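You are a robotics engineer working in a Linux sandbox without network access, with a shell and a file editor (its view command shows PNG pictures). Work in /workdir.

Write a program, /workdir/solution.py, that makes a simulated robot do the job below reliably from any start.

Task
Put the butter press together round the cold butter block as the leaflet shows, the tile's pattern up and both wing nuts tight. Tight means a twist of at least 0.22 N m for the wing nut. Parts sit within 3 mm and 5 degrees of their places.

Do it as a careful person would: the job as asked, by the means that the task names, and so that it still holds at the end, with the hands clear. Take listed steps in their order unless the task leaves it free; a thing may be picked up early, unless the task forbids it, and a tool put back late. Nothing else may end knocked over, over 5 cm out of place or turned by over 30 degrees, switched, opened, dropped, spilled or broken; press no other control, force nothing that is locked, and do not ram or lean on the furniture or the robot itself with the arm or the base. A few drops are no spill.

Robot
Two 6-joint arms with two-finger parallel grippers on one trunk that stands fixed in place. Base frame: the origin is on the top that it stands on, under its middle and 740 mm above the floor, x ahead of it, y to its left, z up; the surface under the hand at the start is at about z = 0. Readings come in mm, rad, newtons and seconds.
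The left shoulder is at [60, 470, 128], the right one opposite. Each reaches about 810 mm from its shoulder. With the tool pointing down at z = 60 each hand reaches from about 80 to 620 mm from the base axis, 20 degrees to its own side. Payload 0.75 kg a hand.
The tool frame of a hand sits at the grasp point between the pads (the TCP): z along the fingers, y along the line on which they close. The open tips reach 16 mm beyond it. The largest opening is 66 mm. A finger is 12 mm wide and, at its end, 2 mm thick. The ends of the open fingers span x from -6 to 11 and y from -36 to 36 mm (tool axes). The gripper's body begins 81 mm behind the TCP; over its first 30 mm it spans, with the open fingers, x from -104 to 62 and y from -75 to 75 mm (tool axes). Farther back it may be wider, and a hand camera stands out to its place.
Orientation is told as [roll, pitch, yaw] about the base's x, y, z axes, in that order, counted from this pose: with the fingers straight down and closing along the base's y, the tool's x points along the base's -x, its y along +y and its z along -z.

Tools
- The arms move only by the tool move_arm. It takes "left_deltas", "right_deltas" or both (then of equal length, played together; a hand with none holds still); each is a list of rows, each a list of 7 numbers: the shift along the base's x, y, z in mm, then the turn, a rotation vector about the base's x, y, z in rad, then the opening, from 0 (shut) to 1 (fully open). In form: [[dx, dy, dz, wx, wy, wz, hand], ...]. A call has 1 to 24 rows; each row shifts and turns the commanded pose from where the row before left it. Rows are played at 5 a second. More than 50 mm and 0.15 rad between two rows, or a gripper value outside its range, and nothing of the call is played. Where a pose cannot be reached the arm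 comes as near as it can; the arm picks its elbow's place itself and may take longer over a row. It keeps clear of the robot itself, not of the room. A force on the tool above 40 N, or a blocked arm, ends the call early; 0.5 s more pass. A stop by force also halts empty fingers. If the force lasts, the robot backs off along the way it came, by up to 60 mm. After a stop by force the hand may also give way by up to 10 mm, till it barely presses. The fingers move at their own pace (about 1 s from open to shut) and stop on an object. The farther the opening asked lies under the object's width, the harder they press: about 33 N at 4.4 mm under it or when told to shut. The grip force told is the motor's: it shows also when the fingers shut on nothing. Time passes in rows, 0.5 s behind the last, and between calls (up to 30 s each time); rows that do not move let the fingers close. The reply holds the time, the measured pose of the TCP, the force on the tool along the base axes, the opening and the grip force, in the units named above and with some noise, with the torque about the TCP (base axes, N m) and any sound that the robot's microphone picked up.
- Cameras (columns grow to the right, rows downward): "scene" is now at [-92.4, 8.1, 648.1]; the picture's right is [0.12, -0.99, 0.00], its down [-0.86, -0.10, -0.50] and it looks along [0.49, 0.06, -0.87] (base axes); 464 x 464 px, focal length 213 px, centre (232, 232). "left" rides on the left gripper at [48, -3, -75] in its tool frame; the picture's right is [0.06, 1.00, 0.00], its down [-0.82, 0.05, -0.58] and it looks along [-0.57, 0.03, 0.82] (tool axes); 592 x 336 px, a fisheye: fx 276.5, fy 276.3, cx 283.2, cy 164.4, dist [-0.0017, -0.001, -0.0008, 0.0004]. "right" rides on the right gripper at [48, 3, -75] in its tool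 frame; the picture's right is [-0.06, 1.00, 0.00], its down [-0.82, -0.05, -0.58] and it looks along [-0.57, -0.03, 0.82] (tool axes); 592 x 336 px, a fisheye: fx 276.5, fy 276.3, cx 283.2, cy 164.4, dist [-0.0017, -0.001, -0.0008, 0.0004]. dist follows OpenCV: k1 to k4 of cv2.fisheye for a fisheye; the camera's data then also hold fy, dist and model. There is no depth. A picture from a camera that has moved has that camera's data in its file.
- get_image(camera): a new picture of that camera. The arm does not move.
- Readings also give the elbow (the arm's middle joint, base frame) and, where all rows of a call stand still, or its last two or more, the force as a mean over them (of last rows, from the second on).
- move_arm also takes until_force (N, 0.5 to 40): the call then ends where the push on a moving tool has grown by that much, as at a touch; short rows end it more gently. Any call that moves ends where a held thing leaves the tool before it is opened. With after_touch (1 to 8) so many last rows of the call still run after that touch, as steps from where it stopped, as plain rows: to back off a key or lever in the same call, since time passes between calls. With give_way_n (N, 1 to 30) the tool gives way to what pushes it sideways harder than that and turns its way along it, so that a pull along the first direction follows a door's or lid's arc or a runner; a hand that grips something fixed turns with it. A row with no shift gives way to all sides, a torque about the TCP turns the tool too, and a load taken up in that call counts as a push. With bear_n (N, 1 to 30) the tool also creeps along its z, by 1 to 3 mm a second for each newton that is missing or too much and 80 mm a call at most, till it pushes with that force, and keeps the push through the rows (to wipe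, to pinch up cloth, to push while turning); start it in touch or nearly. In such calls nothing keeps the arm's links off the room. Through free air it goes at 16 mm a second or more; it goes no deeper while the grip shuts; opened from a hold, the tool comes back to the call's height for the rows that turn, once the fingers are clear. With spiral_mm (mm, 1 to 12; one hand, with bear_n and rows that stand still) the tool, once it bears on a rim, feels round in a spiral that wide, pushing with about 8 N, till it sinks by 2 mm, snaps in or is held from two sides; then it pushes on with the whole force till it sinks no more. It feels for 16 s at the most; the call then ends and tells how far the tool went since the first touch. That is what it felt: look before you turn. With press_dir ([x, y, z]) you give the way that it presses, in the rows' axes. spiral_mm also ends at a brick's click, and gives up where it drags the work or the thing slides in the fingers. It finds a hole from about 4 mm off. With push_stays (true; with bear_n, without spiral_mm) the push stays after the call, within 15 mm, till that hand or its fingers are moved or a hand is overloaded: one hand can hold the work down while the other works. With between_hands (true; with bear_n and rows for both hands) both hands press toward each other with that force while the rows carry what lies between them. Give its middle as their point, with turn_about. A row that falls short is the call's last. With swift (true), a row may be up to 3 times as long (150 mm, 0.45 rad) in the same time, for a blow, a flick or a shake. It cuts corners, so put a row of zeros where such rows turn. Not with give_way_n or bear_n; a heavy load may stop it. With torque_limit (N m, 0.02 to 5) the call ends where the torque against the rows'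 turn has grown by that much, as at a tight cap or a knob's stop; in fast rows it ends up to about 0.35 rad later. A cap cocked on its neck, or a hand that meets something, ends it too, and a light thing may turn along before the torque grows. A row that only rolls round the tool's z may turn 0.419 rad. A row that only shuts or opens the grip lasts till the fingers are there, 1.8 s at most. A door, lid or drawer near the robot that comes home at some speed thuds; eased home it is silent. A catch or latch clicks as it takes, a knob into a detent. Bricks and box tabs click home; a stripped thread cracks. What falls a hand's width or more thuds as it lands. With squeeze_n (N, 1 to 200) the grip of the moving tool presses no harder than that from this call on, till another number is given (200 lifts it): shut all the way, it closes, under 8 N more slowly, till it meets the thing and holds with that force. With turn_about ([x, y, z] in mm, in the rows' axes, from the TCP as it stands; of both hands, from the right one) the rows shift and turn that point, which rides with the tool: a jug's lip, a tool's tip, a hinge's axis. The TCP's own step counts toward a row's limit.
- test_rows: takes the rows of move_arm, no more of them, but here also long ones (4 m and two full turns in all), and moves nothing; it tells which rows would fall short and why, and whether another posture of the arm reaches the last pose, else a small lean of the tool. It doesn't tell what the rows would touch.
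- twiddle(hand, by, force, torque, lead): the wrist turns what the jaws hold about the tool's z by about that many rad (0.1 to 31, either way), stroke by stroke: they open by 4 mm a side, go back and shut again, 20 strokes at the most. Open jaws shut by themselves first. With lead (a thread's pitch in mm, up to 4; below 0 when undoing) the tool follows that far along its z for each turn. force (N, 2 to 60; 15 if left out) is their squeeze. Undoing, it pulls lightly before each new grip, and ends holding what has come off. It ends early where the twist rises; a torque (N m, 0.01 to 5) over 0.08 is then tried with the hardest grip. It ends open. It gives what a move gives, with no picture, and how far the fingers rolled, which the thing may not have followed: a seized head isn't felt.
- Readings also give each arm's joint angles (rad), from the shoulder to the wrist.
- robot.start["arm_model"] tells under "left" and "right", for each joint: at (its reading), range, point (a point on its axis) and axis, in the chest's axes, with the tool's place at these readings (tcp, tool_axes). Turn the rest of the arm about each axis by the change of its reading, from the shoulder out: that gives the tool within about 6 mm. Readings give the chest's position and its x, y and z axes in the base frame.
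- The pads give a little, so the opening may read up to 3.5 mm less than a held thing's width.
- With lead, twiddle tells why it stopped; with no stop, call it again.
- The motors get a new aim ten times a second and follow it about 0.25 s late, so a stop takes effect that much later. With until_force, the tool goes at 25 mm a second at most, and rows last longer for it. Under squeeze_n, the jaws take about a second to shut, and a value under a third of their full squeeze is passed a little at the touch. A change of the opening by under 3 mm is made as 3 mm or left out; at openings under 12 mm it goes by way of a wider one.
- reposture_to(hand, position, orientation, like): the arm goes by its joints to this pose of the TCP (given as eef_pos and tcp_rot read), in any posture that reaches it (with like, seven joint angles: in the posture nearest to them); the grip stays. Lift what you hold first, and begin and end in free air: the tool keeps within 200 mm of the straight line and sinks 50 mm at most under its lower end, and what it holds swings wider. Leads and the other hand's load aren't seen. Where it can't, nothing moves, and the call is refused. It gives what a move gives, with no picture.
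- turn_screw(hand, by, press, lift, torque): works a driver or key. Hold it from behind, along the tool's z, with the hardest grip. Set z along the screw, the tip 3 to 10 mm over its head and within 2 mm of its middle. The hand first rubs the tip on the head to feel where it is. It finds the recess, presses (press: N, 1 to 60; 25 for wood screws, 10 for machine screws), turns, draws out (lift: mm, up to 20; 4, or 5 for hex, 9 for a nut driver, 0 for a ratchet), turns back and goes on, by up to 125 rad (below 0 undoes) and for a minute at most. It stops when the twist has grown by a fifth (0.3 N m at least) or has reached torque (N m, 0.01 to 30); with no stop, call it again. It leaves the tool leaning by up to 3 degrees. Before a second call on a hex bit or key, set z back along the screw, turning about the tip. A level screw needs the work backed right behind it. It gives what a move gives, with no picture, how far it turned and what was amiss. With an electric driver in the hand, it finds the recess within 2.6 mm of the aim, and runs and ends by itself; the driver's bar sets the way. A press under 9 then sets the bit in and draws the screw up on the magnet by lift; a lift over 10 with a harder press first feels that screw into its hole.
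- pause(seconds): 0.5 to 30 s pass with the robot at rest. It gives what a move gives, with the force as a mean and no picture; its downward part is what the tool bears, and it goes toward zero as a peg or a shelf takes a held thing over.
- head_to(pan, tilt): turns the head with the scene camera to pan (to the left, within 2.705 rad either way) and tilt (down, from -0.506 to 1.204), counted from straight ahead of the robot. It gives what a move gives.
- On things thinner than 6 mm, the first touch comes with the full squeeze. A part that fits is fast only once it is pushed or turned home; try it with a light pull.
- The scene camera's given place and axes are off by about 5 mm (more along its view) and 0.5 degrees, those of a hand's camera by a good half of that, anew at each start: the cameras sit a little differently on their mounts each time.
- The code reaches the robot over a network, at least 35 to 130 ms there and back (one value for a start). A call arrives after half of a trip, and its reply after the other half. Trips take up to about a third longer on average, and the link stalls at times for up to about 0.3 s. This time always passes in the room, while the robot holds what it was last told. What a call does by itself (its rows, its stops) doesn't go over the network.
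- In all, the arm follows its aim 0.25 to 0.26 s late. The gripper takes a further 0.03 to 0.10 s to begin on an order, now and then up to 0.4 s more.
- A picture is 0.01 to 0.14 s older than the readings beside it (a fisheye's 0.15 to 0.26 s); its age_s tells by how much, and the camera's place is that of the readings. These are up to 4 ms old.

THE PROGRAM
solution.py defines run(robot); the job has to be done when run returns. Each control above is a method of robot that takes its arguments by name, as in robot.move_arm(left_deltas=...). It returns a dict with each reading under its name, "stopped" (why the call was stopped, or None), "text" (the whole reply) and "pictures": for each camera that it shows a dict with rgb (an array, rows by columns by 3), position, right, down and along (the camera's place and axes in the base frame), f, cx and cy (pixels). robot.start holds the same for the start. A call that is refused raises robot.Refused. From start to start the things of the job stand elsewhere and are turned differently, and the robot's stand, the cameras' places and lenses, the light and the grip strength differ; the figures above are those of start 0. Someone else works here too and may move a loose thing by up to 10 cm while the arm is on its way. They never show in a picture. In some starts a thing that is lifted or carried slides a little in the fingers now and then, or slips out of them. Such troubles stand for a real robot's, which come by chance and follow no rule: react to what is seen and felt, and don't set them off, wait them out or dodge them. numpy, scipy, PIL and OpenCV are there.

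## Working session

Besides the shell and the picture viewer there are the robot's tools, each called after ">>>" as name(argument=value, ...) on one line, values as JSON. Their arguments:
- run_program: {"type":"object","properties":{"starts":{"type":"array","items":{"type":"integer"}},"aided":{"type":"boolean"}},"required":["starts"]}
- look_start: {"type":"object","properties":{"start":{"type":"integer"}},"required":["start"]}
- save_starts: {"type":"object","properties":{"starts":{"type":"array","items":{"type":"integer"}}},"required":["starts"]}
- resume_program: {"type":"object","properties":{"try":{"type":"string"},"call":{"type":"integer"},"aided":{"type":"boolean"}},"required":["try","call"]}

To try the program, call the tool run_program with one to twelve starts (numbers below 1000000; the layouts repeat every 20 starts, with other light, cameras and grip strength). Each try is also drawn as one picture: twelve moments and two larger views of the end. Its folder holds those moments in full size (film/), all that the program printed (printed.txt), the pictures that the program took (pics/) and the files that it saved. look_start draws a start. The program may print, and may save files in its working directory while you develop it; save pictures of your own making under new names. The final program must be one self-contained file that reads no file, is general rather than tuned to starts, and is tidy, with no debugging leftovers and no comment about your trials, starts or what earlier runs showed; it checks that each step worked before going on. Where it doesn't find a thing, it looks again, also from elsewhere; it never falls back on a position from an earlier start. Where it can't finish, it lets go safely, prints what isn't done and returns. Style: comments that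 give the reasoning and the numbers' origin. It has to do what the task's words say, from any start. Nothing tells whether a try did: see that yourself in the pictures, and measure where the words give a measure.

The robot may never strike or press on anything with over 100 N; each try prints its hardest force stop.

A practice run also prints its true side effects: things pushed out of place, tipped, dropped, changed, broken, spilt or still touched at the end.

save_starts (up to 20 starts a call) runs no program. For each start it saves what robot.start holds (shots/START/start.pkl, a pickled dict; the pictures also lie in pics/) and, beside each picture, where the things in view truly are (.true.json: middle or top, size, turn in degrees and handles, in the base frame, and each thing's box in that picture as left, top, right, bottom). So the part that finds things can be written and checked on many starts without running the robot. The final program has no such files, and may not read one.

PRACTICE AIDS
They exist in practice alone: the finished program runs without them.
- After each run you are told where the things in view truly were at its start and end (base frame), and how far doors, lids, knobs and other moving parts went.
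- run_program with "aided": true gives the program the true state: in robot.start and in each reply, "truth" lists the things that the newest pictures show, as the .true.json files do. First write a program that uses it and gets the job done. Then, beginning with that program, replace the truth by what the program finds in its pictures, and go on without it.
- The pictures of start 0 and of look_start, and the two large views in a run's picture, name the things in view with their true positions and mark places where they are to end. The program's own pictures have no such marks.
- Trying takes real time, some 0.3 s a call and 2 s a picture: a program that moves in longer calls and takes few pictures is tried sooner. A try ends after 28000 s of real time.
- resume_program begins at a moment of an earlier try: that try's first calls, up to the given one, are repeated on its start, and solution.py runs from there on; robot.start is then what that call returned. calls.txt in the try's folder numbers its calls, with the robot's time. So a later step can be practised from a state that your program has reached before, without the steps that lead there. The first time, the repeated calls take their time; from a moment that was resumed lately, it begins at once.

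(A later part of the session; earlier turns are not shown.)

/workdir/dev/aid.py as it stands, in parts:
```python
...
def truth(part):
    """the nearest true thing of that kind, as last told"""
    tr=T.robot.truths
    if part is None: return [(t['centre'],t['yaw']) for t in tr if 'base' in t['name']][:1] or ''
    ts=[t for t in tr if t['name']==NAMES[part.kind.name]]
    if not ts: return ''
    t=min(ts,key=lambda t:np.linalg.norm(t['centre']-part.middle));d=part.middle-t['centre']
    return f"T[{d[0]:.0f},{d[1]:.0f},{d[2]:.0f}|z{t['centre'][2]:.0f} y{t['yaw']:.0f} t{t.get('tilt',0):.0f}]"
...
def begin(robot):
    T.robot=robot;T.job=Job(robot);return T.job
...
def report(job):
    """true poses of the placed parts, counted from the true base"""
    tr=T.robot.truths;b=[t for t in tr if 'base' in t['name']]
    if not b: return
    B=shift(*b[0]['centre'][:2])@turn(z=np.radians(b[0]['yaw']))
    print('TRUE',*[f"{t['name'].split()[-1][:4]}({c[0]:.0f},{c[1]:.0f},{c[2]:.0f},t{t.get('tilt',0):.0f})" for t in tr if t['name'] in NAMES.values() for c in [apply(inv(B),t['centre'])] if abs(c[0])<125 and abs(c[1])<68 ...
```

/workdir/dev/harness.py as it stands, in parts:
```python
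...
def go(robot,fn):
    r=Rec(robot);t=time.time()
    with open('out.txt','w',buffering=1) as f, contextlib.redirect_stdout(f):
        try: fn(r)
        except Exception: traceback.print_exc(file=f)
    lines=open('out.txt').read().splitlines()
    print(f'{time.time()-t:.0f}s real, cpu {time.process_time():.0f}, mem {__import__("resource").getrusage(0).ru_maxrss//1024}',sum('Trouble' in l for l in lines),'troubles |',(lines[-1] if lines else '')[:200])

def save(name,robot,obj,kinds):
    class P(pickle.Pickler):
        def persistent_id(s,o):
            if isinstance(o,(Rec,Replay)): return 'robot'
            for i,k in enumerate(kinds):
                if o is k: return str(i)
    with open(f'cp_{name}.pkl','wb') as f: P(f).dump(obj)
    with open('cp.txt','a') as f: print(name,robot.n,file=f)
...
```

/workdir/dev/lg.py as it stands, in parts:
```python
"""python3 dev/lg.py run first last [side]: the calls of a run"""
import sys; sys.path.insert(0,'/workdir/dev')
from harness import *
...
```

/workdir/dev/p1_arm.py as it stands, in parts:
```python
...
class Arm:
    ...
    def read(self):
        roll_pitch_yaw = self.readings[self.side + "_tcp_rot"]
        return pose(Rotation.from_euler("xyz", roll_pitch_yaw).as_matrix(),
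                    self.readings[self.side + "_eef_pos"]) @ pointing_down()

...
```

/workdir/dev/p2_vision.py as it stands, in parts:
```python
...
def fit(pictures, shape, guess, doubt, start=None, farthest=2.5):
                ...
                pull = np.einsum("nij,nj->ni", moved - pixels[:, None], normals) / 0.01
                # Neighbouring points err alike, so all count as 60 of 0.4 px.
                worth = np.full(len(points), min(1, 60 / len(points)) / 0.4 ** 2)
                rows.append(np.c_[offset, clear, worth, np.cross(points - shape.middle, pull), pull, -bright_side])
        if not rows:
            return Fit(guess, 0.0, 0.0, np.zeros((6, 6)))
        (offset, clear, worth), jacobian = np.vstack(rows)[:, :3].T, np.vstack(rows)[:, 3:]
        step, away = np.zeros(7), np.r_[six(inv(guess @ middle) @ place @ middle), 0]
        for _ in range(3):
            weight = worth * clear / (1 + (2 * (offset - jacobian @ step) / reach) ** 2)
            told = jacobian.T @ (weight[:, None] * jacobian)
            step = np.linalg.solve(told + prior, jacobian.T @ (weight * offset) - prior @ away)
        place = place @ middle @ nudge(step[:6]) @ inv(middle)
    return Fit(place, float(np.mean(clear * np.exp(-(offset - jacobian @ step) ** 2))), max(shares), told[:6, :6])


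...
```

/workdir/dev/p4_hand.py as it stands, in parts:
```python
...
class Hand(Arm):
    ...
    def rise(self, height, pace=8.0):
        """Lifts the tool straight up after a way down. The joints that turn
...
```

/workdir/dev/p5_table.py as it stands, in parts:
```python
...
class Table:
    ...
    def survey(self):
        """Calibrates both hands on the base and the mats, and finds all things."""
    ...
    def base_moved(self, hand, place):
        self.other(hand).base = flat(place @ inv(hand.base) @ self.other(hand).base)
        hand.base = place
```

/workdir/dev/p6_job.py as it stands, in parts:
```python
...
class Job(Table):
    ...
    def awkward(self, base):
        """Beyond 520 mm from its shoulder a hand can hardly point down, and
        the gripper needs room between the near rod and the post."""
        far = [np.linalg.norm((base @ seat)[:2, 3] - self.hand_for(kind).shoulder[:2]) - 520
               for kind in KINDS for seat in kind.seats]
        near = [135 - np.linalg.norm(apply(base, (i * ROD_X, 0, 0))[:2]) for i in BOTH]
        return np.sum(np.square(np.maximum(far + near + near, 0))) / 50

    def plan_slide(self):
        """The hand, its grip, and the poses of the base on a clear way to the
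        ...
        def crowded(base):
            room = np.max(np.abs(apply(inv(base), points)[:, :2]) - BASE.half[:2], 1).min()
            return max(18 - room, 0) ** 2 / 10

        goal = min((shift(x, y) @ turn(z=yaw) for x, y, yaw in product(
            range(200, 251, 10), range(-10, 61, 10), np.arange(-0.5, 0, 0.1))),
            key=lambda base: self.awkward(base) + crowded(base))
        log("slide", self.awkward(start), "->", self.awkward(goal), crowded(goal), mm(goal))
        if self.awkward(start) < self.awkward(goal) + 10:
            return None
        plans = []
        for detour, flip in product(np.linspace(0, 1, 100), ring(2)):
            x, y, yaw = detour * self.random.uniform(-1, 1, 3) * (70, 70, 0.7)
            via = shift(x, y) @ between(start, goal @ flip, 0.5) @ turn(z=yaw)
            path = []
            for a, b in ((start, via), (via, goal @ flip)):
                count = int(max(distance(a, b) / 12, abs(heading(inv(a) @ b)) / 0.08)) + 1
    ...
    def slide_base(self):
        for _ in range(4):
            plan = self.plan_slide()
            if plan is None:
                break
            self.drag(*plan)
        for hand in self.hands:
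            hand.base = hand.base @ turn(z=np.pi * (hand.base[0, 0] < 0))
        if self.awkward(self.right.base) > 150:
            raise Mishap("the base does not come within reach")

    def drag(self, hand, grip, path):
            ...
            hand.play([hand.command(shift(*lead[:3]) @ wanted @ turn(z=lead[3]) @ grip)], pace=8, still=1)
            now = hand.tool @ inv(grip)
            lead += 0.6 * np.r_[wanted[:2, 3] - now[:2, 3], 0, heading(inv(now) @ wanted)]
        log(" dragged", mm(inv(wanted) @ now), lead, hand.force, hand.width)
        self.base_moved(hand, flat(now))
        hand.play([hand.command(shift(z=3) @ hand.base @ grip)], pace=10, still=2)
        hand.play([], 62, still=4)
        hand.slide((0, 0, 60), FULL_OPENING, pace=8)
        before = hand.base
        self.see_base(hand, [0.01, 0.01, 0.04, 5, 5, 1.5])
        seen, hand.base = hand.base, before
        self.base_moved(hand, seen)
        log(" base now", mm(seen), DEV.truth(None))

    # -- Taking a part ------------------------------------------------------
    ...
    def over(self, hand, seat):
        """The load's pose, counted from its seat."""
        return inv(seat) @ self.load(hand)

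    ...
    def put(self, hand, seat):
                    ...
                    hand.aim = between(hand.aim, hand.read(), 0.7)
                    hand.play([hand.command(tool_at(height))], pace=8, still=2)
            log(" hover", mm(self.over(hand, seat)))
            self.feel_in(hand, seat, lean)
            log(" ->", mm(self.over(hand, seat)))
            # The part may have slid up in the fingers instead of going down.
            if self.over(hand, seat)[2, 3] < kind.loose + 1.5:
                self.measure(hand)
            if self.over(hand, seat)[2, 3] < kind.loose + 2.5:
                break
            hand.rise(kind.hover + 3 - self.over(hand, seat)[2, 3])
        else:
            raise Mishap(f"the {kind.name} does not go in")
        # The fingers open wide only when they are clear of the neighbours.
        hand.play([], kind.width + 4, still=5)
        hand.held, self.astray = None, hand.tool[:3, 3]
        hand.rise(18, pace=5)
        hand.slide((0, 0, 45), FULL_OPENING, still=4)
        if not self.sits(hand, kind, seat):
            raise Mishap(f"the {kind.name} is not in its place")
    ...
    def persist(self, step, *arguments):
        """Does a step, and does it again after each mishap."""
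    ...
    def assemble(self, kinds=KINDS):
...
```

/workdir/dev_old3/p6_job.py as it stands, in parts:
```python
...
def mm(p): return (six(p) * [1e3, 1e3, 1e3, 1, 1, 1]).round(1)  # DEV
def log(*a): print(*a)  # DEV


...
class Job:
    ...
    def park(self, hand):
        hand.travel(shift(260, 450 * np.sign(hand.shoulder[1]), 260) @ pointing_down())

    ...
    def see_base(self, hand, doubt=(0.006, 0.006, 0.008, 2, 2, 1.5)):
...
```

```bash
cd /workdir; for s in 48 53 58; do echo "== $s"; cut -c1-170 runs/037_start$s/out.txt; done; cat runs/037_start*/cp.txt | tr '\n' ' '
```

```text
== 48
base right 4
base left 4
leaflet 0.31 [  0.3  -0.2  -7.  530.3  91.2  -0. ] base [   0.     0.  3025.5  378.7   31.4   -0.4] [ -2.   2.  -2.  17.   8. -20.] [ -0.   5.  -9.  14.  29. -10.]
 found plunger bar 0.71 [ 364. -293.   23.] 0.01 T[-3,1,-0|z23 y-99 t0]
 found pattern tile 0.72 [ 188. -334.   16.] 0.12 T[-2,0,0|z16 y-143 t6]
 found butter 0.8 [ 268. -150.   24.] 0.01 T[-2,1,-1|z25 y-92 t0]
 found wing nut 0.71 [ 424. -349.   16.] 1.53 T[-3,2,-1|z17 y81 t90]
 found wing nut 0.68 [ 445. -165.   18.] 1.53 T[-3,1,1|z17 y44 t90]
 found collar 0.74 [ 338. -104.   14.] 0.1 T[-2,1,-0|z14 y-95 t0]
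 found collar 0.59 [ 494. -335.    7.] 0.18 T[-3,1,-5|z12 y-12 t32]
 found long board 0.74 [230. 404.  40.] 0.01 T[-3,-1,-0|z40 y-91 t0]
 found long board 0.71 [288. 403.  40.] 0.01 T[-3,0,-0|z40 y-91 t0]
 found end board 0.73 [355. 433.  36.] 0.01 T[-3,-1,0|z36 y-91 t0]
 found end board 0.7 [364. 307.  37.] 0.01 T[-3,0,1|z36 y-91 t0]
 found peg 0.67 [430. 356.  40.] 0.02 T[-2,-0,1|z39 y89 t0]
 found peg 0.67 [430. 392.  40.] 0.02 T[-3,0,1|z39 y89 t0]
 found peg 0.65 [431. 463.  40.] 0.03 T[-4,-1,1|z39 y89 t0]
 found peg 0.63 [431. 428.  41.] 0.03 T[-3,-0,2|z39 y89 t0]
slide 1272.31 -> 12.26 1.43 [   0.    0. -300.  210.   30.    0.]
 plan 6.43 15 left 0.61
 at grip [ 1.6 -5.4  1.  -0.4  0.  -0.4] [-1.   2.2  6. ]
 dragged [-32.6  -6.2  -6.5   1.1   2.2  -1.1] [-36.47 -17.71  12.36  -0.09] [10.4 -5.9 -3.6] 57.4
  base left 0.64 [ -2.7   5.  142.4 -11.   -1.6  -1.7]
 base now [  -8.    -2.9 2977.6  219.3   26.5   -1.7] [([230.0, 25.0, 68.0], -10.0)]
slide 27.0 -> 12.26 1.43 [   0.    0. -300.  210.   30.    0.]
 plan 2.1 2 left 0.49
  base left 0.82 [-1.4 -1.2  0.9 -8.7 -0.  -0.2]
 at grip [ 1.3  6.4  0.9  0.2  0.4 -0.3] [-0.3  0.6  5.4]
 dragged [-0.  11.9 17.5 -7.1 -6.7 -0.9] [-31.64  -5.88   6.72  -0.07] [11.9 -6.9 -2.3] 55.5
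 base now [  -6.3   -3.7 2910.3  221.9   33.9   -1.6] [([224.0, 34.0, 68.0], -13.0)]
slide 33.74 -> 12.26 1.43 [   0.    0. -300.  210.   30.    0.]
 plan 2.1 2 left 0.45
 at grip [ 2.8 -2.8 -3.  -0.2 -0.5 -0.5] [-1.   0.7  9.1]
 dragged [-9.   3.9 19.5 -8.7 -7.3 -1.9] [-31.63 -10.85   7.72  -0.09] [10.9 -1.8 -4.4] 55.5
 base now [  -7.2  -11.7 2906.4  221.6   34.2   -1.7] [([223.0, 34.0, 68.0], -14.0)]
slide 33.55 -> 12.26 1.43 [   0.    0. -300.  210.   30.    0.]
 plan 2.1 2 left 0.45
 at grip [ 7.  -5.5 -3.1 -0.5 -1.6 -0.4] [ 0.  -1.2  9.6]
 dragged [-17.    0.8   4.   -7.9  -7.2  -1.8] [-33.66 -12.17   9.32  -0.09] [11.   2.2 -2.8] 55.5
 base now [  -7.5   -8.9 2896.5  220.1   34.3   -1.6] [([222.0, 34.0, 68.0], -14.0)]
== pattern tile [0. 0.] call 119 t 210.9
 seen 0.81 [ 1.  1. -1.] slope 0.14 T[-1,1,-1|z16 y-143 t6]
 grips 1.3 inf 0 False
 near 0.89 [ 0.35  0.69 -0.15]
 shut 48.8 [-7.2 -3.  -8.3 -0.4  2.  -1.2] [1.1 0.7 5.1]
  base right 0.74 [1.2 2.8 4.9 7.  1.8 0.7]
 held 0.87 [ 16.9   6.6 -12.    0.2   0.2   0.1]
 hover [-29.7  20.1   3.   -0.2   0.3  12.7]
 press [-26.7  24.    3.5  -1.4   0.9   8.7] [0.2 1.9 2.4]
   4.1 3.7 3.3 -0.4
 -> [-6.6  3.3 -8.3  0.6 -0.1 -0.4]
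 held 0.87 [11.8 -6.3 11.2  0.4  0.1  0.6]
 sits 0.93 [ 7.  -9.6  1.6 -0.1 -0.4 -0.5] T[-3,2,1|z32 y166 t0]
== butter [0. 0.] call 150 t 272.3
 seen 0.77 [0. 1. 1.] slope 0.05 T[-2,2,-0|z25 y-92 t0]
 grips 0.12 inf 0 False
 near 0.88 [-0.21 -0.88  0.61]
 shut 45.5 [-0.9  0.  -6.8 -0.7  1.6 -1.1] [1.8 1.1 4.6]
 held 0.66 [ -7.6 -22.9  -6.4   2.1  -0.2   0.3]
 hover [ 7.7 -1.   1.8 -0.7  2.   8.1]
 press [10.7 -1.1  1.8 -0.9  2.4  3.8] [0.8 1.8 0.1]
   0.4
 -> [10.6  0.7 -8.4 -2.1  1.8  0.1]
 held 0.63 [-12.8 -12.6  -4.1   0.1  -0.2   0.8]
 sits 0.73 [-38.3   9.8 -12.7  -2.6   1.1   0. ] T[-4,1,1|z59 y165 t0]
Trouble: the butter is not in its place.
== butter [0. 0.] call 190 t 347.0
 seen 0.87 [ 1.  0. -1.] slope 0.01 T[-3,1,-1|z59 y165 t0]
 grips 0.76 inf 0 False
 near 0.94 [-1.74  0.71  1.09]
 shut 45.5 [ 1.1  3.4  0.3  0.1 -1.1 -1.1] [-0.6 -1.3  2.3]
 held 0.69 [-0.9 -8.5 -7.1  1.2 -0.3  1.3]
 hover [0.6 0.4 1.2 0.2 0.7 5.4]
 press [2.7 1.3 3.2 0.1 1.3 1.4] [0.9 1.4 4. ]
  
 -> [2.7 1.3 3.2 0.2 1.3 1.3]
 held 0.69 [-11.4 -15.7  -6.6   0.6  -0.1  -0. ]
 sits 0.76 [-36.4   0.7  -5.3   0.3  -0.3   0.2] T[-3,2,1|z59 y166 t0]
TRUE tile(-1,-1,32,t0) bloc(0,-1,59,t0)
done
== 53
base right 6
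base left 5
leaflet 0.72 [ -2.3  -0.3  51.7 522.7 -53.    0. ] base [  0.    0.  827.5 360.6 -68.2   0.3] [ 35.   8. -12. -63.   1.   4.] [ -27.   12.   -4.   91.   19. -125.]
 found plunger bar 0.85 [ 340. -380.   23.] 0.0 T[2,3,0|z23 y-79 t0]
 found pattern tile 0.75 [ 252. -484.   19.] 0.01 T[3,1,1|z18 y-21 t0]
 found butter 0.6 [ 116. -310.   16.] 0.02 T[1,-1,-1|z17 y150 t0]
 found wing nut 0.77 [ 429. -373.   18.] 1.58 T[1,4,1|z17 y33 t90]
 found wing nut 0.64 [ 499. -342.    9.] 1.66 T[1,5,-0|z9 y-84 t90]
 found collar 0.74 [ 446. -452.   14.] 0.07 T[2,4,0|z14 y37 t0]
 found collar 0.7 [350. 119.  15.] 0.89 T[-148,557,4|z11 y64 t29]
 found long board 0.73 [236. 293.  40.] 0.01 T[-5,4,-0|z40 y-96 t0]
 found long board 0.72 [294. 287.  40.] 0.01 T[-4,4,0|z40 y-96 t0]
 found end board 0.76 [363. 312.  33.] 0.02 T[-4,4,-3|z36 y-96 t0]
 found end board 0.74 [363. 185.  33.] 0.02 T[-3,4,-3|z36 y-96 t0]
 found peg 0.69 [434. 264.  36.] 0.02 T[-5,4,-3|z39 y84 t0]
 found peg 0.66 [431. 228.  36.] 0.01 T[-4,4,-3|z39 y84 t0]
 found peg 0.65 [444. 338.  32.] 0.05 T[-2,6,-7|z39 y84 t0]
 found peg 0.64 [438. 300.  36.] 0.03 T[-4,4,-3|z39 y84 t0]
slide 2009.74 -> 5.59 0.0 [   0.    0. -300.  220.   20.    0.]
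 plan 5.0 15 right 0.89
 at grip [-1.7  3.1 -5.1  0.1  0.2 -0.6] [ 0.6 -1.2  6.7]
 dragged [-45.1 -36.   -3.3   1.6   1.6   1.6] [-28.76  15.03  15.92   0.03] [ 9.6  0.1 -0.5] 56.2
  base right 0.67 [ 1.1 -1.4 83.4  5.8  2.2 -0.6]
 base now [   0.9   -1.5 -219.1  228.2   21.4   -0.6] [([243.0, 18.0, 68.0], 166.0)]
slide 19.68 -> 5.59 0.0 [   0.    0. -300.  220.   20.    0.]
 plan 0.67 2 left 0.44
  base left 0.69 [ -6.6  -1.4 -13.    5.9   1.8   1. ]
 at grip [1.8 0.1 3.8 0.5 0.4 0. ] [-0.9 -1.2  6.5]
 dragged [11.7 -6.6 11.   7.3  8.1  2.2] [-35.52  -8.9   10.36  -0.09] [11.6 -5.  -3.2] 55.4
 base now [  -7.9    9.3 -266.8  232.9   24.3    1.1] [([238.0, 21.0, 68.0], 165.0)]
slide 16.59 -> 5.59 0.0 [   0.    0. -300.  220.   20.    0.]
 plan 0.67 2 left 0.41
 at grip [-1.4  3.6  1.8  0.4  0.7 -0.6] [-1.9  0.4  7.1]
 dragged [  7.4 -10.   29.5  10.7   8.3   1.5] [-36.11 -12.91   7.88  -0.09] [10.5  2.1 -4.4] 55.0
 base now [  -8.3    9.1 -267.8  232.4   24.6    0.9] [([238.0, 22.0, 68.0], 165.0)]
slide 16.39 -> 5.59 0.0 [   0.    0. -300.  220.   20.    0.]
 plan 0.67 2 left 0.42
 at grip [-1.2 -0.9 -3.9 -1.2  0.7  0.4] [-0.8 -0.4  3.9]
 dragged [ 8.9 -2.7 28.2 10.   8.2  1.9] [-34.24 -12.94   7.68  -0.08] [ 8.8  5.6 -3.1] 55.0
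 base now [  -8.1   10.7 -267.7  232.3   24.8    0.9] [([238.0, 22.0, 68.0], 165.0)]
== pattern tile [0. 0.] call 120 t 220.2
 seen 0.72 [ 1. -1. -0.] slope 0.02 T[4,-0,0|z18 y-21 t0]
 grips 0.06 inf 0 False
 near 0.87 [-0.05 -0.01  0.53]
 shut 48.8 [ 1.7  3.5 -2.3  0.5  0.3 -0.8] [-1.   0.   2.4]
  ! 138 stopped in row 3 (right hand): the held thing left the tool; the commanded pose is now the measured one 21.8
Trouble: stopped in row 3 (right hand): the held thing left the tool; the commanded pose is now the measured one.
== pattern tile [0. 0.] call 143 t 269.9
 sits 0.72 [ -6.9 -12.4 -41.1  -3.    3.5   7.3] T[-16,4,-1|z40 y-18 t0]
 seen 0.85 [10. -3.  1.] slope 0.01 T[-7,1,0|z40 y-18 t0]
 grips 0.84 inf 0 False
 near 0.91 [-0.32  0.2  -0.24]
 shut 48.8 [-1.3  2.9 -3.8  1.1 -0.7  0.2] [1.6 4.  7.6]
 held 0.88 [ 1.5 -7.4 -4.4  0.2 -0.1 -0. ]
 hover [-32.4  17.6  -3.7  -0.5   0.3  12.2]
 press [-29.7  19.8  -0.1  -0.9   0.3   7. ] [1.7 2.1 4.6]
   2.2
 -> [-4.1  7.5 -4.7  0.2  0.2  0.4]
 held 0.88 [  3.9 -15.9  -0.7   0.3   0.    0. ]
 sits 0.93 [-0.8 -7.9  1.   0.1 -0.5 -0.4] T[-7,2,-1|z32 y-15 t0]
== butter [0. 0.] call 172 t 320.4
  base left 0.77 [-12.5   7.2   5.5  -3.9  -1.6   2. ]
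 seen 0.57 [-0.  1.  1.] slope 0.01 T[0,0,1|z17 y150 t0]
 grips 0.77 inf 0 False
 near 0.77 [ 0.11 -0.08  0.39]
  ! 186 None 10.6
 shut 45.2 [ -2.3  -3.   -1.1  -1.7  -0.5 -10.4] [ 0.5 -1.   2.9]
 held 0.63 [-2.7 -2.9 -8.1  0.8 -0.3  1.4]
 hover [-7.1  3.8  5.3 -0.7 -1.8  3.3]
 press [-2.1  3.9  5.1 -1.  -0.7  1.5] [0.4 2.  5.9]
  
 -> [-2.1  3.9  5.1 -1.  -0.7  1.5]
 held 0.66 [ -9.1 -11.8  -3.8   0.7  -0.   -0.6]
 sits 0.76 [-29.8   4.6  -0.7  -1.   -2.1   0.2] T[-7,1,-0|z59 y-15 t0]
TRUE tile(1,0,32,t0) bloc(2,1,59,t0)
done
== 58
base right 5
base left 7
leaflet 0.86 [ -2.1  -0.1  23.9 533.4  69.4   0.2] base [   0.     0.  2545.5  372.3   85.4    0. ] [  0.   3.  -5.  -3.   3. -22.] [  4.   2.  -8.  -8.   5. -34.]
 found plunger bar 0.74 [ 371. -222.   22.] 0.01 T[1,0,-1|z23 y-90 t0]
 found pattern tile 0.72 [ 193. -327.   14.] 0.12 T[1,0,-0|z14 y65 t6]
 found butter 0.62 [ 161. -182.   15.] 0.03 T[1,1,-2|z17 y49 t0]
 found wing nut 0.69 [ 556. -253.    7.] 1.6 T[3,-0,-2|z9 y-21 t90]
 found wing nut 0.67 [303. -84.   6.] 1.61 T[2,0,-3|z9 y-58 t90]
 found collar 0.73 [ 505. -192.   13.] 0.01 T[1,1,-1|z14 y-162 t0]
 found collar 0.72 [ 451. -170.   13.] 0.02 T[1,1,-1|z14 y10 t0]
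 found long board 0.77 [246. 450.  41.] 0.0 T[1,-1,1|z40 y-93 t0]
 found long board 0.76 [304. 447.  41.] 0.0 T[1,-1,1|z40 y-93 t0]
 found end board 0.77 [378. 350.  37.] 0.01 T[1,-1,1|z36 y-93 t0]
 found end board 0.72 [372. 476.  37.] 0.0 T[1,-1,1|z36 y-93 t0]
 found peg 0.7 [448. 469.  41.] 0.05 T[2,-1,2|z39 y87 t0]
 found peg 0.69 [449. 505.  39.] 0.01 T[1,-1,0|z39 y87 t0]
 found peg 0.68 [446. 433.  41.] 0.04 T[1,-1,2|z39 y87 t0]
 found peg 0.64 [444. 398.  40.] 0.02 T[1,-0,1|z39 y87 t0]
slide 2105.03 -> 23.57 9.36 [   0.    0. -200.  210.   30.    0.]
 plan 14.39 15 left 0.48
 at grip [-1.9 -0.  -1.  -0.1  0.7 -0.1] [-0.8  0.   6.5]
  ! 63 stopped in row 3 (left hand): the held thing left the tool; the commanded pose is now the measured one 10.5
Trouble: stopped in row 3 (left hand): the held thing left the tool; the commanded pose is now the measured one.
slide 209.12 -> 23.57 9.36 [   0.    0. -200.  210.   30.    0.]
 plan 11.26 5 left 0.48
 at grip [ 2.6  0.2 -0.1 -1.3  0.   0. ] [ 0.2 -1.5  6.8]
 dragged [-48.6 -11.8  -4.8   7.9   1.7   0.3] [-26.34 -22.52  13.92  -0.07] [ 3.9 17.  -0.3] 56.0
  base left 0.62 [-2.2  5.3 67.2 -8.7 -0.  -1.4]
 base now [  -8.3   -2.5 3004.2  210.5   28.2   -1.4] [([222.0, 27.0, 68.0], 172.0)]
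slide 37.35 -> 23.57 9.36 [   0.    0. -200.  210.   30.    0.]
 plan 10.03 2 left 0.53
  base left 0.67 [-2.7  0.4  0.3 -4.8 -0.1  0.2]
 at grip [ 0.  -1.5  2.7 -0.1 -0.7  0.1] [-0.8  0.6  7.4]
 dragged [ 8.1 -1.3  0.5 -1.2 -3.4 -0.2] [-5.21  2.16  8.04 -0.02] [ 3.6 -6.2 -5.6] 55.3
  base left 0.83 [ -1.3   3.9  21.4 -10.4  -0.6  -1.3]
 base now [  -5.9   -1.4 2963.5  222.2   31.5   -1.3] [([221.0, 32.0, 68.0], 170.0)]
slide 40.03 -> 23.57 9.36 [   0.    0. -200.  210.   30.    0.]
 plan 10.03 2 left 0.53
 at grip [-0.6 -3.4 -2.2 -0.9  0.2  0.1] [-0.9  0.   8.2]
 dragged [-9.7  9.3 19.2 -4.4 -5.8 -0.8] [-29.48  -5.18   7.92  -0.05] [11.7 -7.4 -4.9] 55.1
 base now [  -2.8   -3.5 2965.   217.5   34.4   -1.4] [([216.0, 35.0, 68.0], 170.0)]
slide 45.7 -> 23.57 9.36 [   0.    0. -200.  210.   30.    0.]
 plan 10.03 2 left 0.51
 at grip [ 4.5  0.8  1.1 -0.1 -0.4 -0.2] [-0.2 -2.8  9.1]
 dragged [-27.3  -5.3  23.4  -5.9  -6.6  -0.9] [-16.31 -13.48   8.92  -0.05] [ 2.3 11.5 -2.9] 55.1
 base now [  -5.9   -4.3 2965.7  217.6   34.6   -1.4] [([216.0, 36.0, 68.0], 170.0)]
== pattern tile [0. 0.] call 136 t 256.3
 seen 0.74 [ 0.  0. -0.] slope 0.13 T[1,1,-1|z14 y65 t6]
 grips 1.13 inf 0 False
 near 0.86 [-0.1  -0.14  0.13]
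 shut 48.8 [ -2.6 -10.    5.8  -0.3  -0.7  -2.2] [1.4 1.  1.5]
  base right 0.76 [-1.1  0.8  0.5  4.2 -0.5 -1.6]
 held 0.79 [ 8.2 12.4  1.6 -0.5  0.1  0.3]
 hover [-27.2  21.   -2.3  -0.    0.3  12.4]
 press [-25.3  20.9  -1.8  -0.5   0.1   7. ] [1.2 2.1 1.8]
   2.4
 -> [-9.8  4.6 -7.7 -0.1  0.1  0.1]
 held 0.77 [  9.5 -11.4   5.7   0.4   0.1   0. ]
 sits 0.92 [ 7.6 -8.7  1.3  0.1 -0.4 -0.5] T[1,1,-2|z32 y-10 t0]
== butter [0. 0.] call 162 t 307.4
  base left 0.79 [-4.1 -1.4  3.1  4.5 -3.   0.4]
 seen 0.63 [-0. -0.  0.] slope 0.02 T[1,0,-2|z17 y49 t0]
 grips 0.06 inf 0 False
 near 0.7 [-0.82 -0.84  1.02]
 shut 45.0 [-1.5 -0.7  1.3  0.3  0.8 -1. ] [-0.7 -2.5  1.1]
 held 0.72 [  3.7 -19.6  -3.7   0.7  -0.2   1.2]
 hover [ 2.8  0.8 -3.2  0.4  0.4  6.1]
 press [ 5.8 -0.3 -2.9  0.   0.7  1.5] [0.6 1.4 2.3]
  
 -> [ 1.8  0.8 -3.2  0.  -0.1  1.3]
 held 0.62 [-11.8  -9.5  -2.    0.2  -0.1  -0.2]
 sits 0.76 [-40.2   4.3  -5.6  -0.9  -2.    0.1] T[0,0,-2|z59 y-11 t0]
TRUE tile(-0,0,32,t0) bloc(1,1,59,t0)
done
survey 44 slid 116 2 178 survey 44 slid 143 2 202 survey 44 slid 72 2 186 survey 44 slid 119 2 224 survey 44 slid 120 2 207 survey 44 slid 136 2 193 
```

```bash
cd /workdir; python - <<'E'
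import re
p='dev/p6_job.py';s=open(p).read()
s=s.replace('''        if self.awkward(start) < self.awkward(goal) + 10:''','''        if self.awkward(start) < self.awkward(goal) + 25:''')
s=s.replace('''        for _ in range(4):
            plan = self.plan_slide()''','''        for _ in range(3):
            plan = self.plan_slide()''')
s=s.replace('''        before = hand.base
        self.see_base(hand, [0.01, 0.01, 0.04, 5, 5, 1.5])
        seen, hand.base = hand.base, before
        self.base_moved(hand, seen)
        log(" base now", mm(seen), DEV.truth(None))
''','''        # The base slips in the fingers, by up to 0.2 rad and 15 mm.
        before = hand.base
        for doubt in ([0.001, 0.001, 0.12, 10, 6, 0.1], [0.01, 0.01, 0.02, 3, 3, 1.5]):
            self.see_base(hand, doubt)
        seen, hand.base = hand.base, before
        self.base_moved(hand, seen)
        log(" base now", mm(seen), DEV.truth(None))
''')
s=s.replace('''            if self.over(hand, seat)[2, 3] < kind.loose + 2.5:
                break
            hand.rise(kind.hover + 3 - self.over(hand, seat)[2, 3])
''','''            place = self.over(hand, seat)
            highest = place[2, 3] + np.abs(place[2, :2]) @ kind.shape.half[:2]
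            if highest < kind.loose + 3 and (lean.any() or np.hypot(*place[:2, 3]) < 1.6):
                break
            hand.rise(kind.hover + 3 - place[2, 3])
''')
open(p,'w').write(s)
E
cat > solution.py <<'E'
import sys; sys.path.insert(0,'/workdir/dev')
from aid import *
def main(robot):
    job=begin(robot);job.survey();DEV.save('survey',job)
    job.persist(job.slide_base);DEV.save('slid',job)
    try: job.assemble()
    finally: report(job)
    for h in job.hands: h.park()
    print('done')
def run(robot): harness.go(robot,main)
E
python -c "import solution"
```

```text
(no output)
```

>>> run_program(starts=[42,43,47,49,50,52], aided=true)

```text
start 42: the program ran to its end; ended at 2388 s after 1317 calls; force stops 0; side effects: none; picture: runs/038_start42/film.png
truly, at the start (base frame, mm): butter press base middle [322.0, 1.0, 68.0], turned -177.0 degrees; pattern tile middle [220.0, -345.0, 17.0], turned -117.0 degrees; cold butter block middle [253.0, -163.0, 25.0], turned 32.0 degrees; long side board middle [256.0, 409.0, 40.0], turned -96.0 degrees; short end board middle [382.0, 428.0, 36.0], turned -96.0 degrees; spacer collar middle [515.0, -233.0, 12.0], turned 176.0 degrees; long side board middle [313.0, 403.0, 40.0], turned -96.0 degrees; short end board middle [381.0, 301.0, 36.0], turned -96.0 degrees; spacer collar middle [312.0, -278.0, 14.0], turned -62.0 degrees; red peg middle [461.0, 451.0, 39.0], turned 84.0 degrees; red peg middle [458.0, 415.0, 39.0], turned 84.0 degrees; red peg middle [454.0, 379.0, 39.0], turned 84.0 degrees; red peg middle [450.0, 344.0, 39.0], turned 84.0 degrees; plunger bar middle [370.0, -222.0, 23.0], turned -90.0 degrees; wing nut middle [445.0, -257.0, 17.0], turned -9.0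 degrees; wing nut middle [445.0, -102.0, 17.0], turned -19.0 degrees
truly, at the end (base frame, mm): butter press base middle [216.0, -1.0, 68.0], turned 166.0 degrees; long side board middle [208.0, -35.0, 54.0], turned -14.0 degrees; short end board middle [161.0, 11.0, 58.0], turned -103.0 degrees; spacer collar middle [313.0, -25.0, 112.0], turned -173.0 degrees; long side board middle [224.0, 31.0, 54.0], turned -14.0 degrees; short end board middle [270.0, -15.0, 58.0], turned -103.0 degrees; spacer collar middle [119.0, 22.0, 111.0], turned -31.0 degrees; red peg middle [232.0, -54.0, 43.0], turned -24.0 degrees; red peg middle [178.0, -41.0, 43.0], turned 42.0 degrees; red peg middle [258.0, 62.0, 37.0], turned 168.0 degrees; plunger bar middle [216.0, -1.0, 90.0], turned 166.0 degrees; wing nut middle [119.0, 22.0, 130.0], turned 164.0 degrees; wing nut middle [313.0, -25.0, 130.0], turned 37.0 degrees; green parts board middle [350.0, 369.0, 12.0], turned -96.0 degrees; green parts board middle [370.0, -226.0, 4.0], turned -89.0 degrees
3889s real, cpu 138, mem 392 13 troubles | p1_arm.Mishap: too many attempts have failed

start 43: the program ran to its end; ended at 760 s after 352 calls; force stops 0; side effects: none; picture: runs/038_start43/film.png
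truly, at the start (base frame, mm): butter press base middle [319.0, 80.0, 68.0], turned 65.0 degrees; pattern tile middle [216.0, -287.0, 16.0], turned -123.0 degrees; cold butter block middle [102.0, -129.0, 17.0], turned -4.0 degrees; long side board middle [268.0, 455.0, 40.0], turned -97.0 degrees; short end board middle [395.0, 471.0, 36.0], turned -97.0 degrees; spacer collar middle [422.0, -275.0, 14.0], turned 1.0 degrees; long side board middle [325.0, 448.0, 40.0], turned -97.0 degrees; short end board middle [390.0, 344.0, 36.0], turned -97.0 degrees; spacer collar middle [425.0, -234.0, 14.0], turned 180.0 degrees; red peg middle [474.0, 493.0, 39.0], turned 83.0 degrees; red peg middle [470.0, 457.0, 39.0], turned 83.0 degrees; red peg middle [465.0, 421.0, 39.0], turned 83.0 degrees; red peg middle [460.0, 385.0, 39.0], turned 83.0 degrees; plunger bar middle [370.0, -222.0, 23.0], turned -90.0 degrees; wing nut middle [514.0, -278.0, 10.0], turned -76.0 degrees; wing nut middle [512.0, -187.0, 17.0], turned 116.0 degrees
truly, at the end (base frame, mm): butter press base middle [211.0, 34.0, 68.0], turned -11.0 degrees; pattern tile middle [210.0, 33.0, 32.0], turned 169.0 degrees; cold butter block middle [210.0, 33.0, 59.0], turned -11.0 degrees; long side board middle [300.0, 450.0, 20.0], turned -96.0 degrees; short end board middle [428.0, 460.0, 22.0], turned -94.0 degrees; spacer collar middle [422.0, -275.0, 14.0], turned 2.0 degrees; long side board middle [360.0, 444.0, 14.0], turned -96.0 degrees; short end board middle [390.0, 344.0, 36.0], turned -97.0 degrees; spacer collar middle [425.0, -234.0, 14.0], turned -180.0 degrees; red peg middle [474.0, 493.0, 39.0], turned 83.0 degrees; red peg middle [470.0, 457.0, 39.0], turned 83.0 degrees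; red peg middle [465.0, 421.0, 39.0], turned 83.0 degrees; red peg middle [460.0, 385.0, 39.0], turned 83.0 degrees; plunger bar middle [370.0, -222.0, 23.0], turned -90.0 degrees; wing nut middle [512.0, -279.0, 10.0], turned -74.0 degrees; wing nut middle [511.0, -183.0, 17.0], turned 118.0 degrees
657s real, cpu 44, mem 403 9 troubles | p1_arm.Mishap: too many attempts have failed

start 47: the program ran to its end; ended at 1227 s after 625 calls; force stops 3, the hardest at 56 N; side effects: none; picture: runs/038_start47/film.png
truly, at the start (base frame, mm): butter press base middle [337.0, 67.0, 68.0], turned 4.0 degrees; pattern tile middle [243.0, -259.0, 18.0], turned 15.0 degrees; cold butter block middle [198.0, -152.0, 22.0], turned -180.0 degrees; long side board middle [237.0, 330.0, 40.0], turned -85.0 degrees; short end board middle [358.0, 373.0, 36.0], turned -85.0 degrees; spacer collar middle [391.0, -303.0, 14.0], turned 156.0 degrees; long side board middle [295.0, 335.0, 40.0], turned -85.0 degrees; short end board middle [380.0, 248.0, 36.0], turned -85.0 degrees; spacer collar middle [497.0, -209.0, 14.0], turned 2.0 degrees; red peg middle [431.0, 411.0, 39.0], turned 95.0 degrees; red peg middle [434.0, 375.0, 39.0], turned 95.0 degrees; red peg middle [437.0, 339.0, 39.0], turned 95.0 degrees; red peg middle [440.0, 303.0, 39.0], turned 95.0 degrees; plunger bar middle [348.0, -236.0, 23.0], turned -104.0 degrees; wing nut middle [460.0, -294.0, 17.0], turned 49.0 degrees; wing nut middle [406.0, -261.0, 17.0], turned -1.0 degrees
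truly, at the end (base frame, mm): butter press base middle [231.0, 8.0, 68.0], turned -17.0 degrees; pattern tile middle [232.0, 7.0, 32.0], turned -17.0 degrees; cold butter block middle [234.0, 2.0, 59.0], turned 160.0 degrees; long side board middle [297.0, 264.0, 40.0], turned -42.0 degrees; short end board middle [304.0, 315.0, 53.0], turned -129.0 degrees; spacer collar middle [391.0, -303.0, 14.0], turned 156.0 degrees; long side board middle [274.0, 319.0, 39.0], turned -39.0 degrees; short end board middle [362.0, 252.0, 43.0], turned -132.0 degrees; red peg middle [190.0, -30.0, 43.0], turned 38.0 degrees; red peg middle [250.0, -84.0, 27.0], turned 98.0 degrees; red peg middle [437.0, 339.0, 39.0], turned 95.0 degrees; red peg middle [440.0, 304.0, 39.0], turned 95.0 degrees; plunger bar middle [347.0, -236.0, 23.0], turned -104.0 degrees; wing nut middle [458.0, -296.0, 17.0], turned 48.0 degrees; wing nut middle [403.0, -261.0, 17.0], turned -1.0 degrees; green parts board middle [339.0, 309.0, 12.0], turned -85.0 degrees
1420s real, cpu 71, mem 422 10 troubles | p1_arm.Mishap: too many attempts have failed

start 49: the program ran to its end; ended at 710 s after 372 calls; force stops 0; side effects: none; picture: runs/038_start49/film.png
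truly, at the start (base frame, mm): butter press base middle [328.0, -8.0, 68.0], turned -45.0 degrees; pattern tile middle [238.0, -441.0, 18.0], turned -69.0 degrees; cold butter block middle [207.0, -218.0, 22.0], turned 115.0 degrees; long side board middle [263.0, 351.0, 40.0], turned -92.0 degrees; short end board middle [388.0, 378.0, 36.0], turned -92.0 degrees; spacer collar middle [459.0, -205.0, 14.0], turned 126.0 degrees; long side board middle [321.0, 349.0, 40.0], turned -92.0 degrees; short end board middle [396.0, 252.0, 36.0], turned -92.0 degrees; spacer collar middle [498.0, -458.0, 11.0], turned -31.0 degrees; red peg middle [466.0, 407.0, 39.0], turned 88.0 degrees; red peg middle [464.0, 371.0, 39.0], turned 88.0 degrees; red peg middle [463.0, 335.0, 39.0], turned 88.0 degrees; red peg middle [462.0, 299.0, 39.0], turned 88.0 degrees; plunger bar middle [365.0, -284.0, 23.0], turned -103.0 degrees; wing nut middle [445.0, -442.0, 17.0], turned -65.0 degrees; wing nut middle [526.0, -405.0, 8.0], turned 116.0 degrees
truly, at the end (base frame, mm): butter press base middle [231.0, 12.0, 68.0], turned -18.0 degrees; pattern tile middle [231.0, 12.0, 32.0], turned -18.0 degrees; cold butter block middle [233.0, 14.0, 59.0], turned -17.0 degrees; long side board middle [220.0, -19.0, 54.0], turned -18.0 degrees; short end board middle [177.0, 31.0, 58.0], turned -108.0 degrees; spacer collar middle [459.0, -205.0, 14.0], turned 126.0 degrees; long side board middle [241.0, 45.0, 54.0], turned -18.0 degrees; short end board middle [284.0, -5.0, 58.0], turned -109.0 degrees; spacer collar middle [499.0, -458.0, 11.0], turned -32.0 degrees; red peg middle [189.0, -25.0, 43.0], turned -51.0 degrees; red peg middle [225.0, -80.0, 22.0], turned -59.0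 degrees; red peg middle [461.0, 336.0, 39.0], turned 88.0 degrees; red peg middle [460.0, 300.0, 39.0], turned 88.0 degrees; plunger bar middle [365.0, -284.0, 23.0], turned -103.0 degrees; wing nut middle [444.0, -440.0, 17.0], turned -66.0 degrees; wing nut middle [526.0, -405.0, 8.0], turned 116.0 degrees
783s real, cpu 46, mem 401 8 troubles | p1_arm.Mishap: too many attempts have failed

start 50: the program ran to its end; ended at 1527 s after 814 calls; force stops 7, the hardest at 60 N; side effects: bp side1 is still touched; picture: runs/038_start50/film.png
truly, at the start (base frame, mm): butter press base middle [293.0, -37.0, 68.0], turned -156.0 degrees; pattern tile middle [258.0, -445.0, 18.0], turned 98.0 degrees; cold butter block middle [115.0, -253.0, 17.0], turned -96.0 degrees; long side board middle [241.0, 300.0, 40.0], turned -76.0 degrees; short end board middle [354.0, 361.0, 36.0], turned -76.0 degrees; spacer collar middle [463.0, -246.0, 11.0], turned -7.0 degrees; long side board middle [297.0, 314.0, 40.0], turned -76.0 degrees; short end board middle [396.0, 242.0, 36.0], turned -76.0 degrees; spacer collar middle [407.0, -216.0, 14.0], turned -142.0 degrees; red peg middle [420.0, 410.0, 39.0], turned 104.0 degrees; red peg middle [429.0, 375.0, 39.0], turned 104.0 degrees; red peg middle [437.0, 340.0, 39.0], turned 104.0 degrees; red peg middle [446.0, 305.0, 39.0], turned 104.0 degrees; plunger bar middle [327.0, -325.0, 23.0], turned -79.0 degrees; wing nut middle [427.0, -342.0, 21.0], turned -169.0 degrees; wing nut middle [420.0, -432.0, 17.0], turned -159.0 degrees
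truly, at the end (base frame, mm): butter press base middle [231.0, 19.0, 68.0], turned 169.0 degrees; cold butter block middle [230.0, 19.0, 59.0], turned 169.0 degrees; long side board middle [225.0, -14.0, 54.0], turned -11.0 degrees; short end board middle [177.0, 29.0, 58.0], turned -101.0 degrees; spacer collar middle [463.0, -246.0, 11.0], turned -7.0 degrees; long side board middle [238.0, 52.0, 54.0], turned -11.0 degrees; short end board middle [286.0, 8.0, 58.0], turned -101.0 degrees; spacer collar middle [407.0, -216.0, 14.0], turned -142.0 degrees; red peg middle [195.0, -22.0, 43.0], turned 59.0 degrees; red peg middle [250.0, -33.0, 43.0], turned 69.0 degrees; red peg middle [213.0, 72.0, 43.0], turned -112.0 degrees; red peg middle [268.0, 61.0, 43.0], turned -154.0 degrees; plunger bar middle [327.0, -325.0, 23.0], turned -79.0 degrees; wing nut middle [427.0, -342.0, 21.0], turned -169.0 degrees; wing nut middle [417.0, -433.0, 17.0], turned -159.0 degrees; green parts board middle [344.0, 296.0, 12.0], turned -76.0 degrees
2252s real, cpu 64, mem 398 9 troubles | p1_arm.Mishap: too many attempts have failed

start 52: the program ran to its end; ended at 1850 s after 1020 calls; force stops 0; side effects: none; picture: runs/038_start52/film.png
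truly, at the start (base frame, mm): butter press base middle [349.0, 4.0, 68.0], turned -155.0 degrees; pattern tile middle [248.0, -373.0, 18.0], turned -18.0 degrees; cold butter block middle [244.0, -201.0, 25.0], turned 162.0 degrees; long side board middle [256.0, 328.0, 40.0], turned -91.0 degrees; short end board middle [380.0, 358.0, 36.0], turned -91.0 degrees; spacer collar middle [437.0, -185.0, 11.0], turned 102.0 degrees; long side board middle [314.0, 327.0, 40.0], turned -91.0 degrees; short end board middle [390.0, 232.0, 36.0], turned -91.0 degrees; spacer collar middle [457.0, -257.0, 14.0], turned -166.0 degrees; red peg middle [457.0, 388.0, 39.0], turned 89.0 degrees; red peg middle [456.0, 352.0, 39.0], turned 89.0 degrees; red peg middle [456.0, 316.0, 39.0], turned 89.0 degrees; red peg middle [455.0, 280.0, 39.0], turned 89.0 degrees; plunger bar middle [370.0, -322.0, 23.0], turned -90.0 degrees; wing nut middle [478.0, -341.0, 17.0], turned -17.0 degrees; wing nut middle [503.0, -468.0, 8.0], turned 21.0 degrees
truly, at the end (base frame, mm): butter press base middle [240.0, 14.0, 68.0], turned 170.0 degrees; pattern tile middle [239.0, 13.0, 32.0], turned -10.0 degrees; long side board middle [234.0, -20.0, 54.0], turned -10.0 degrees; short end board middle [184.0, 23.0, 58.0], turned 80.0 degrees; spacer collar middle [443.0, -175.0, 12.0], turned -30.0 degrees; long side board middle [245.0, 47.0, 54.0], turned -10.0 degrees; short end board middle [294.0, 4.0, 58.0], turned -100.0 degrees; spacer collar middle [141.0, 31.0, 110.0], turned -115.0 degrees; red peg middle [204.0, -29.0, 43.0], turned 46.0 degrees; red peg middle [258.0, -38.0, 43.0], turned -112.0 degrees; red peg middle [220.0, 66.0, 43.0], turned -133.0 degrees; red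 peg middle [275.0, 56.0, 43.0], turned -155.0 degrees; plunger bar middle [239.0, 14.0, 89.0], turned 170.0 degrees; wing nut middle [478.0, -341.0, 17.0], turned -17.0 degrees; wing nut middle [503.0, -468.0, 8.0], turned 21.0 degrees; green parts board middle [354.0, 297.0, 12.0], turned -91.0 degrees
2398s real, cpu 101, mem 388 13 troubles | p1_arm.Mishap: too many attempts have failed
```

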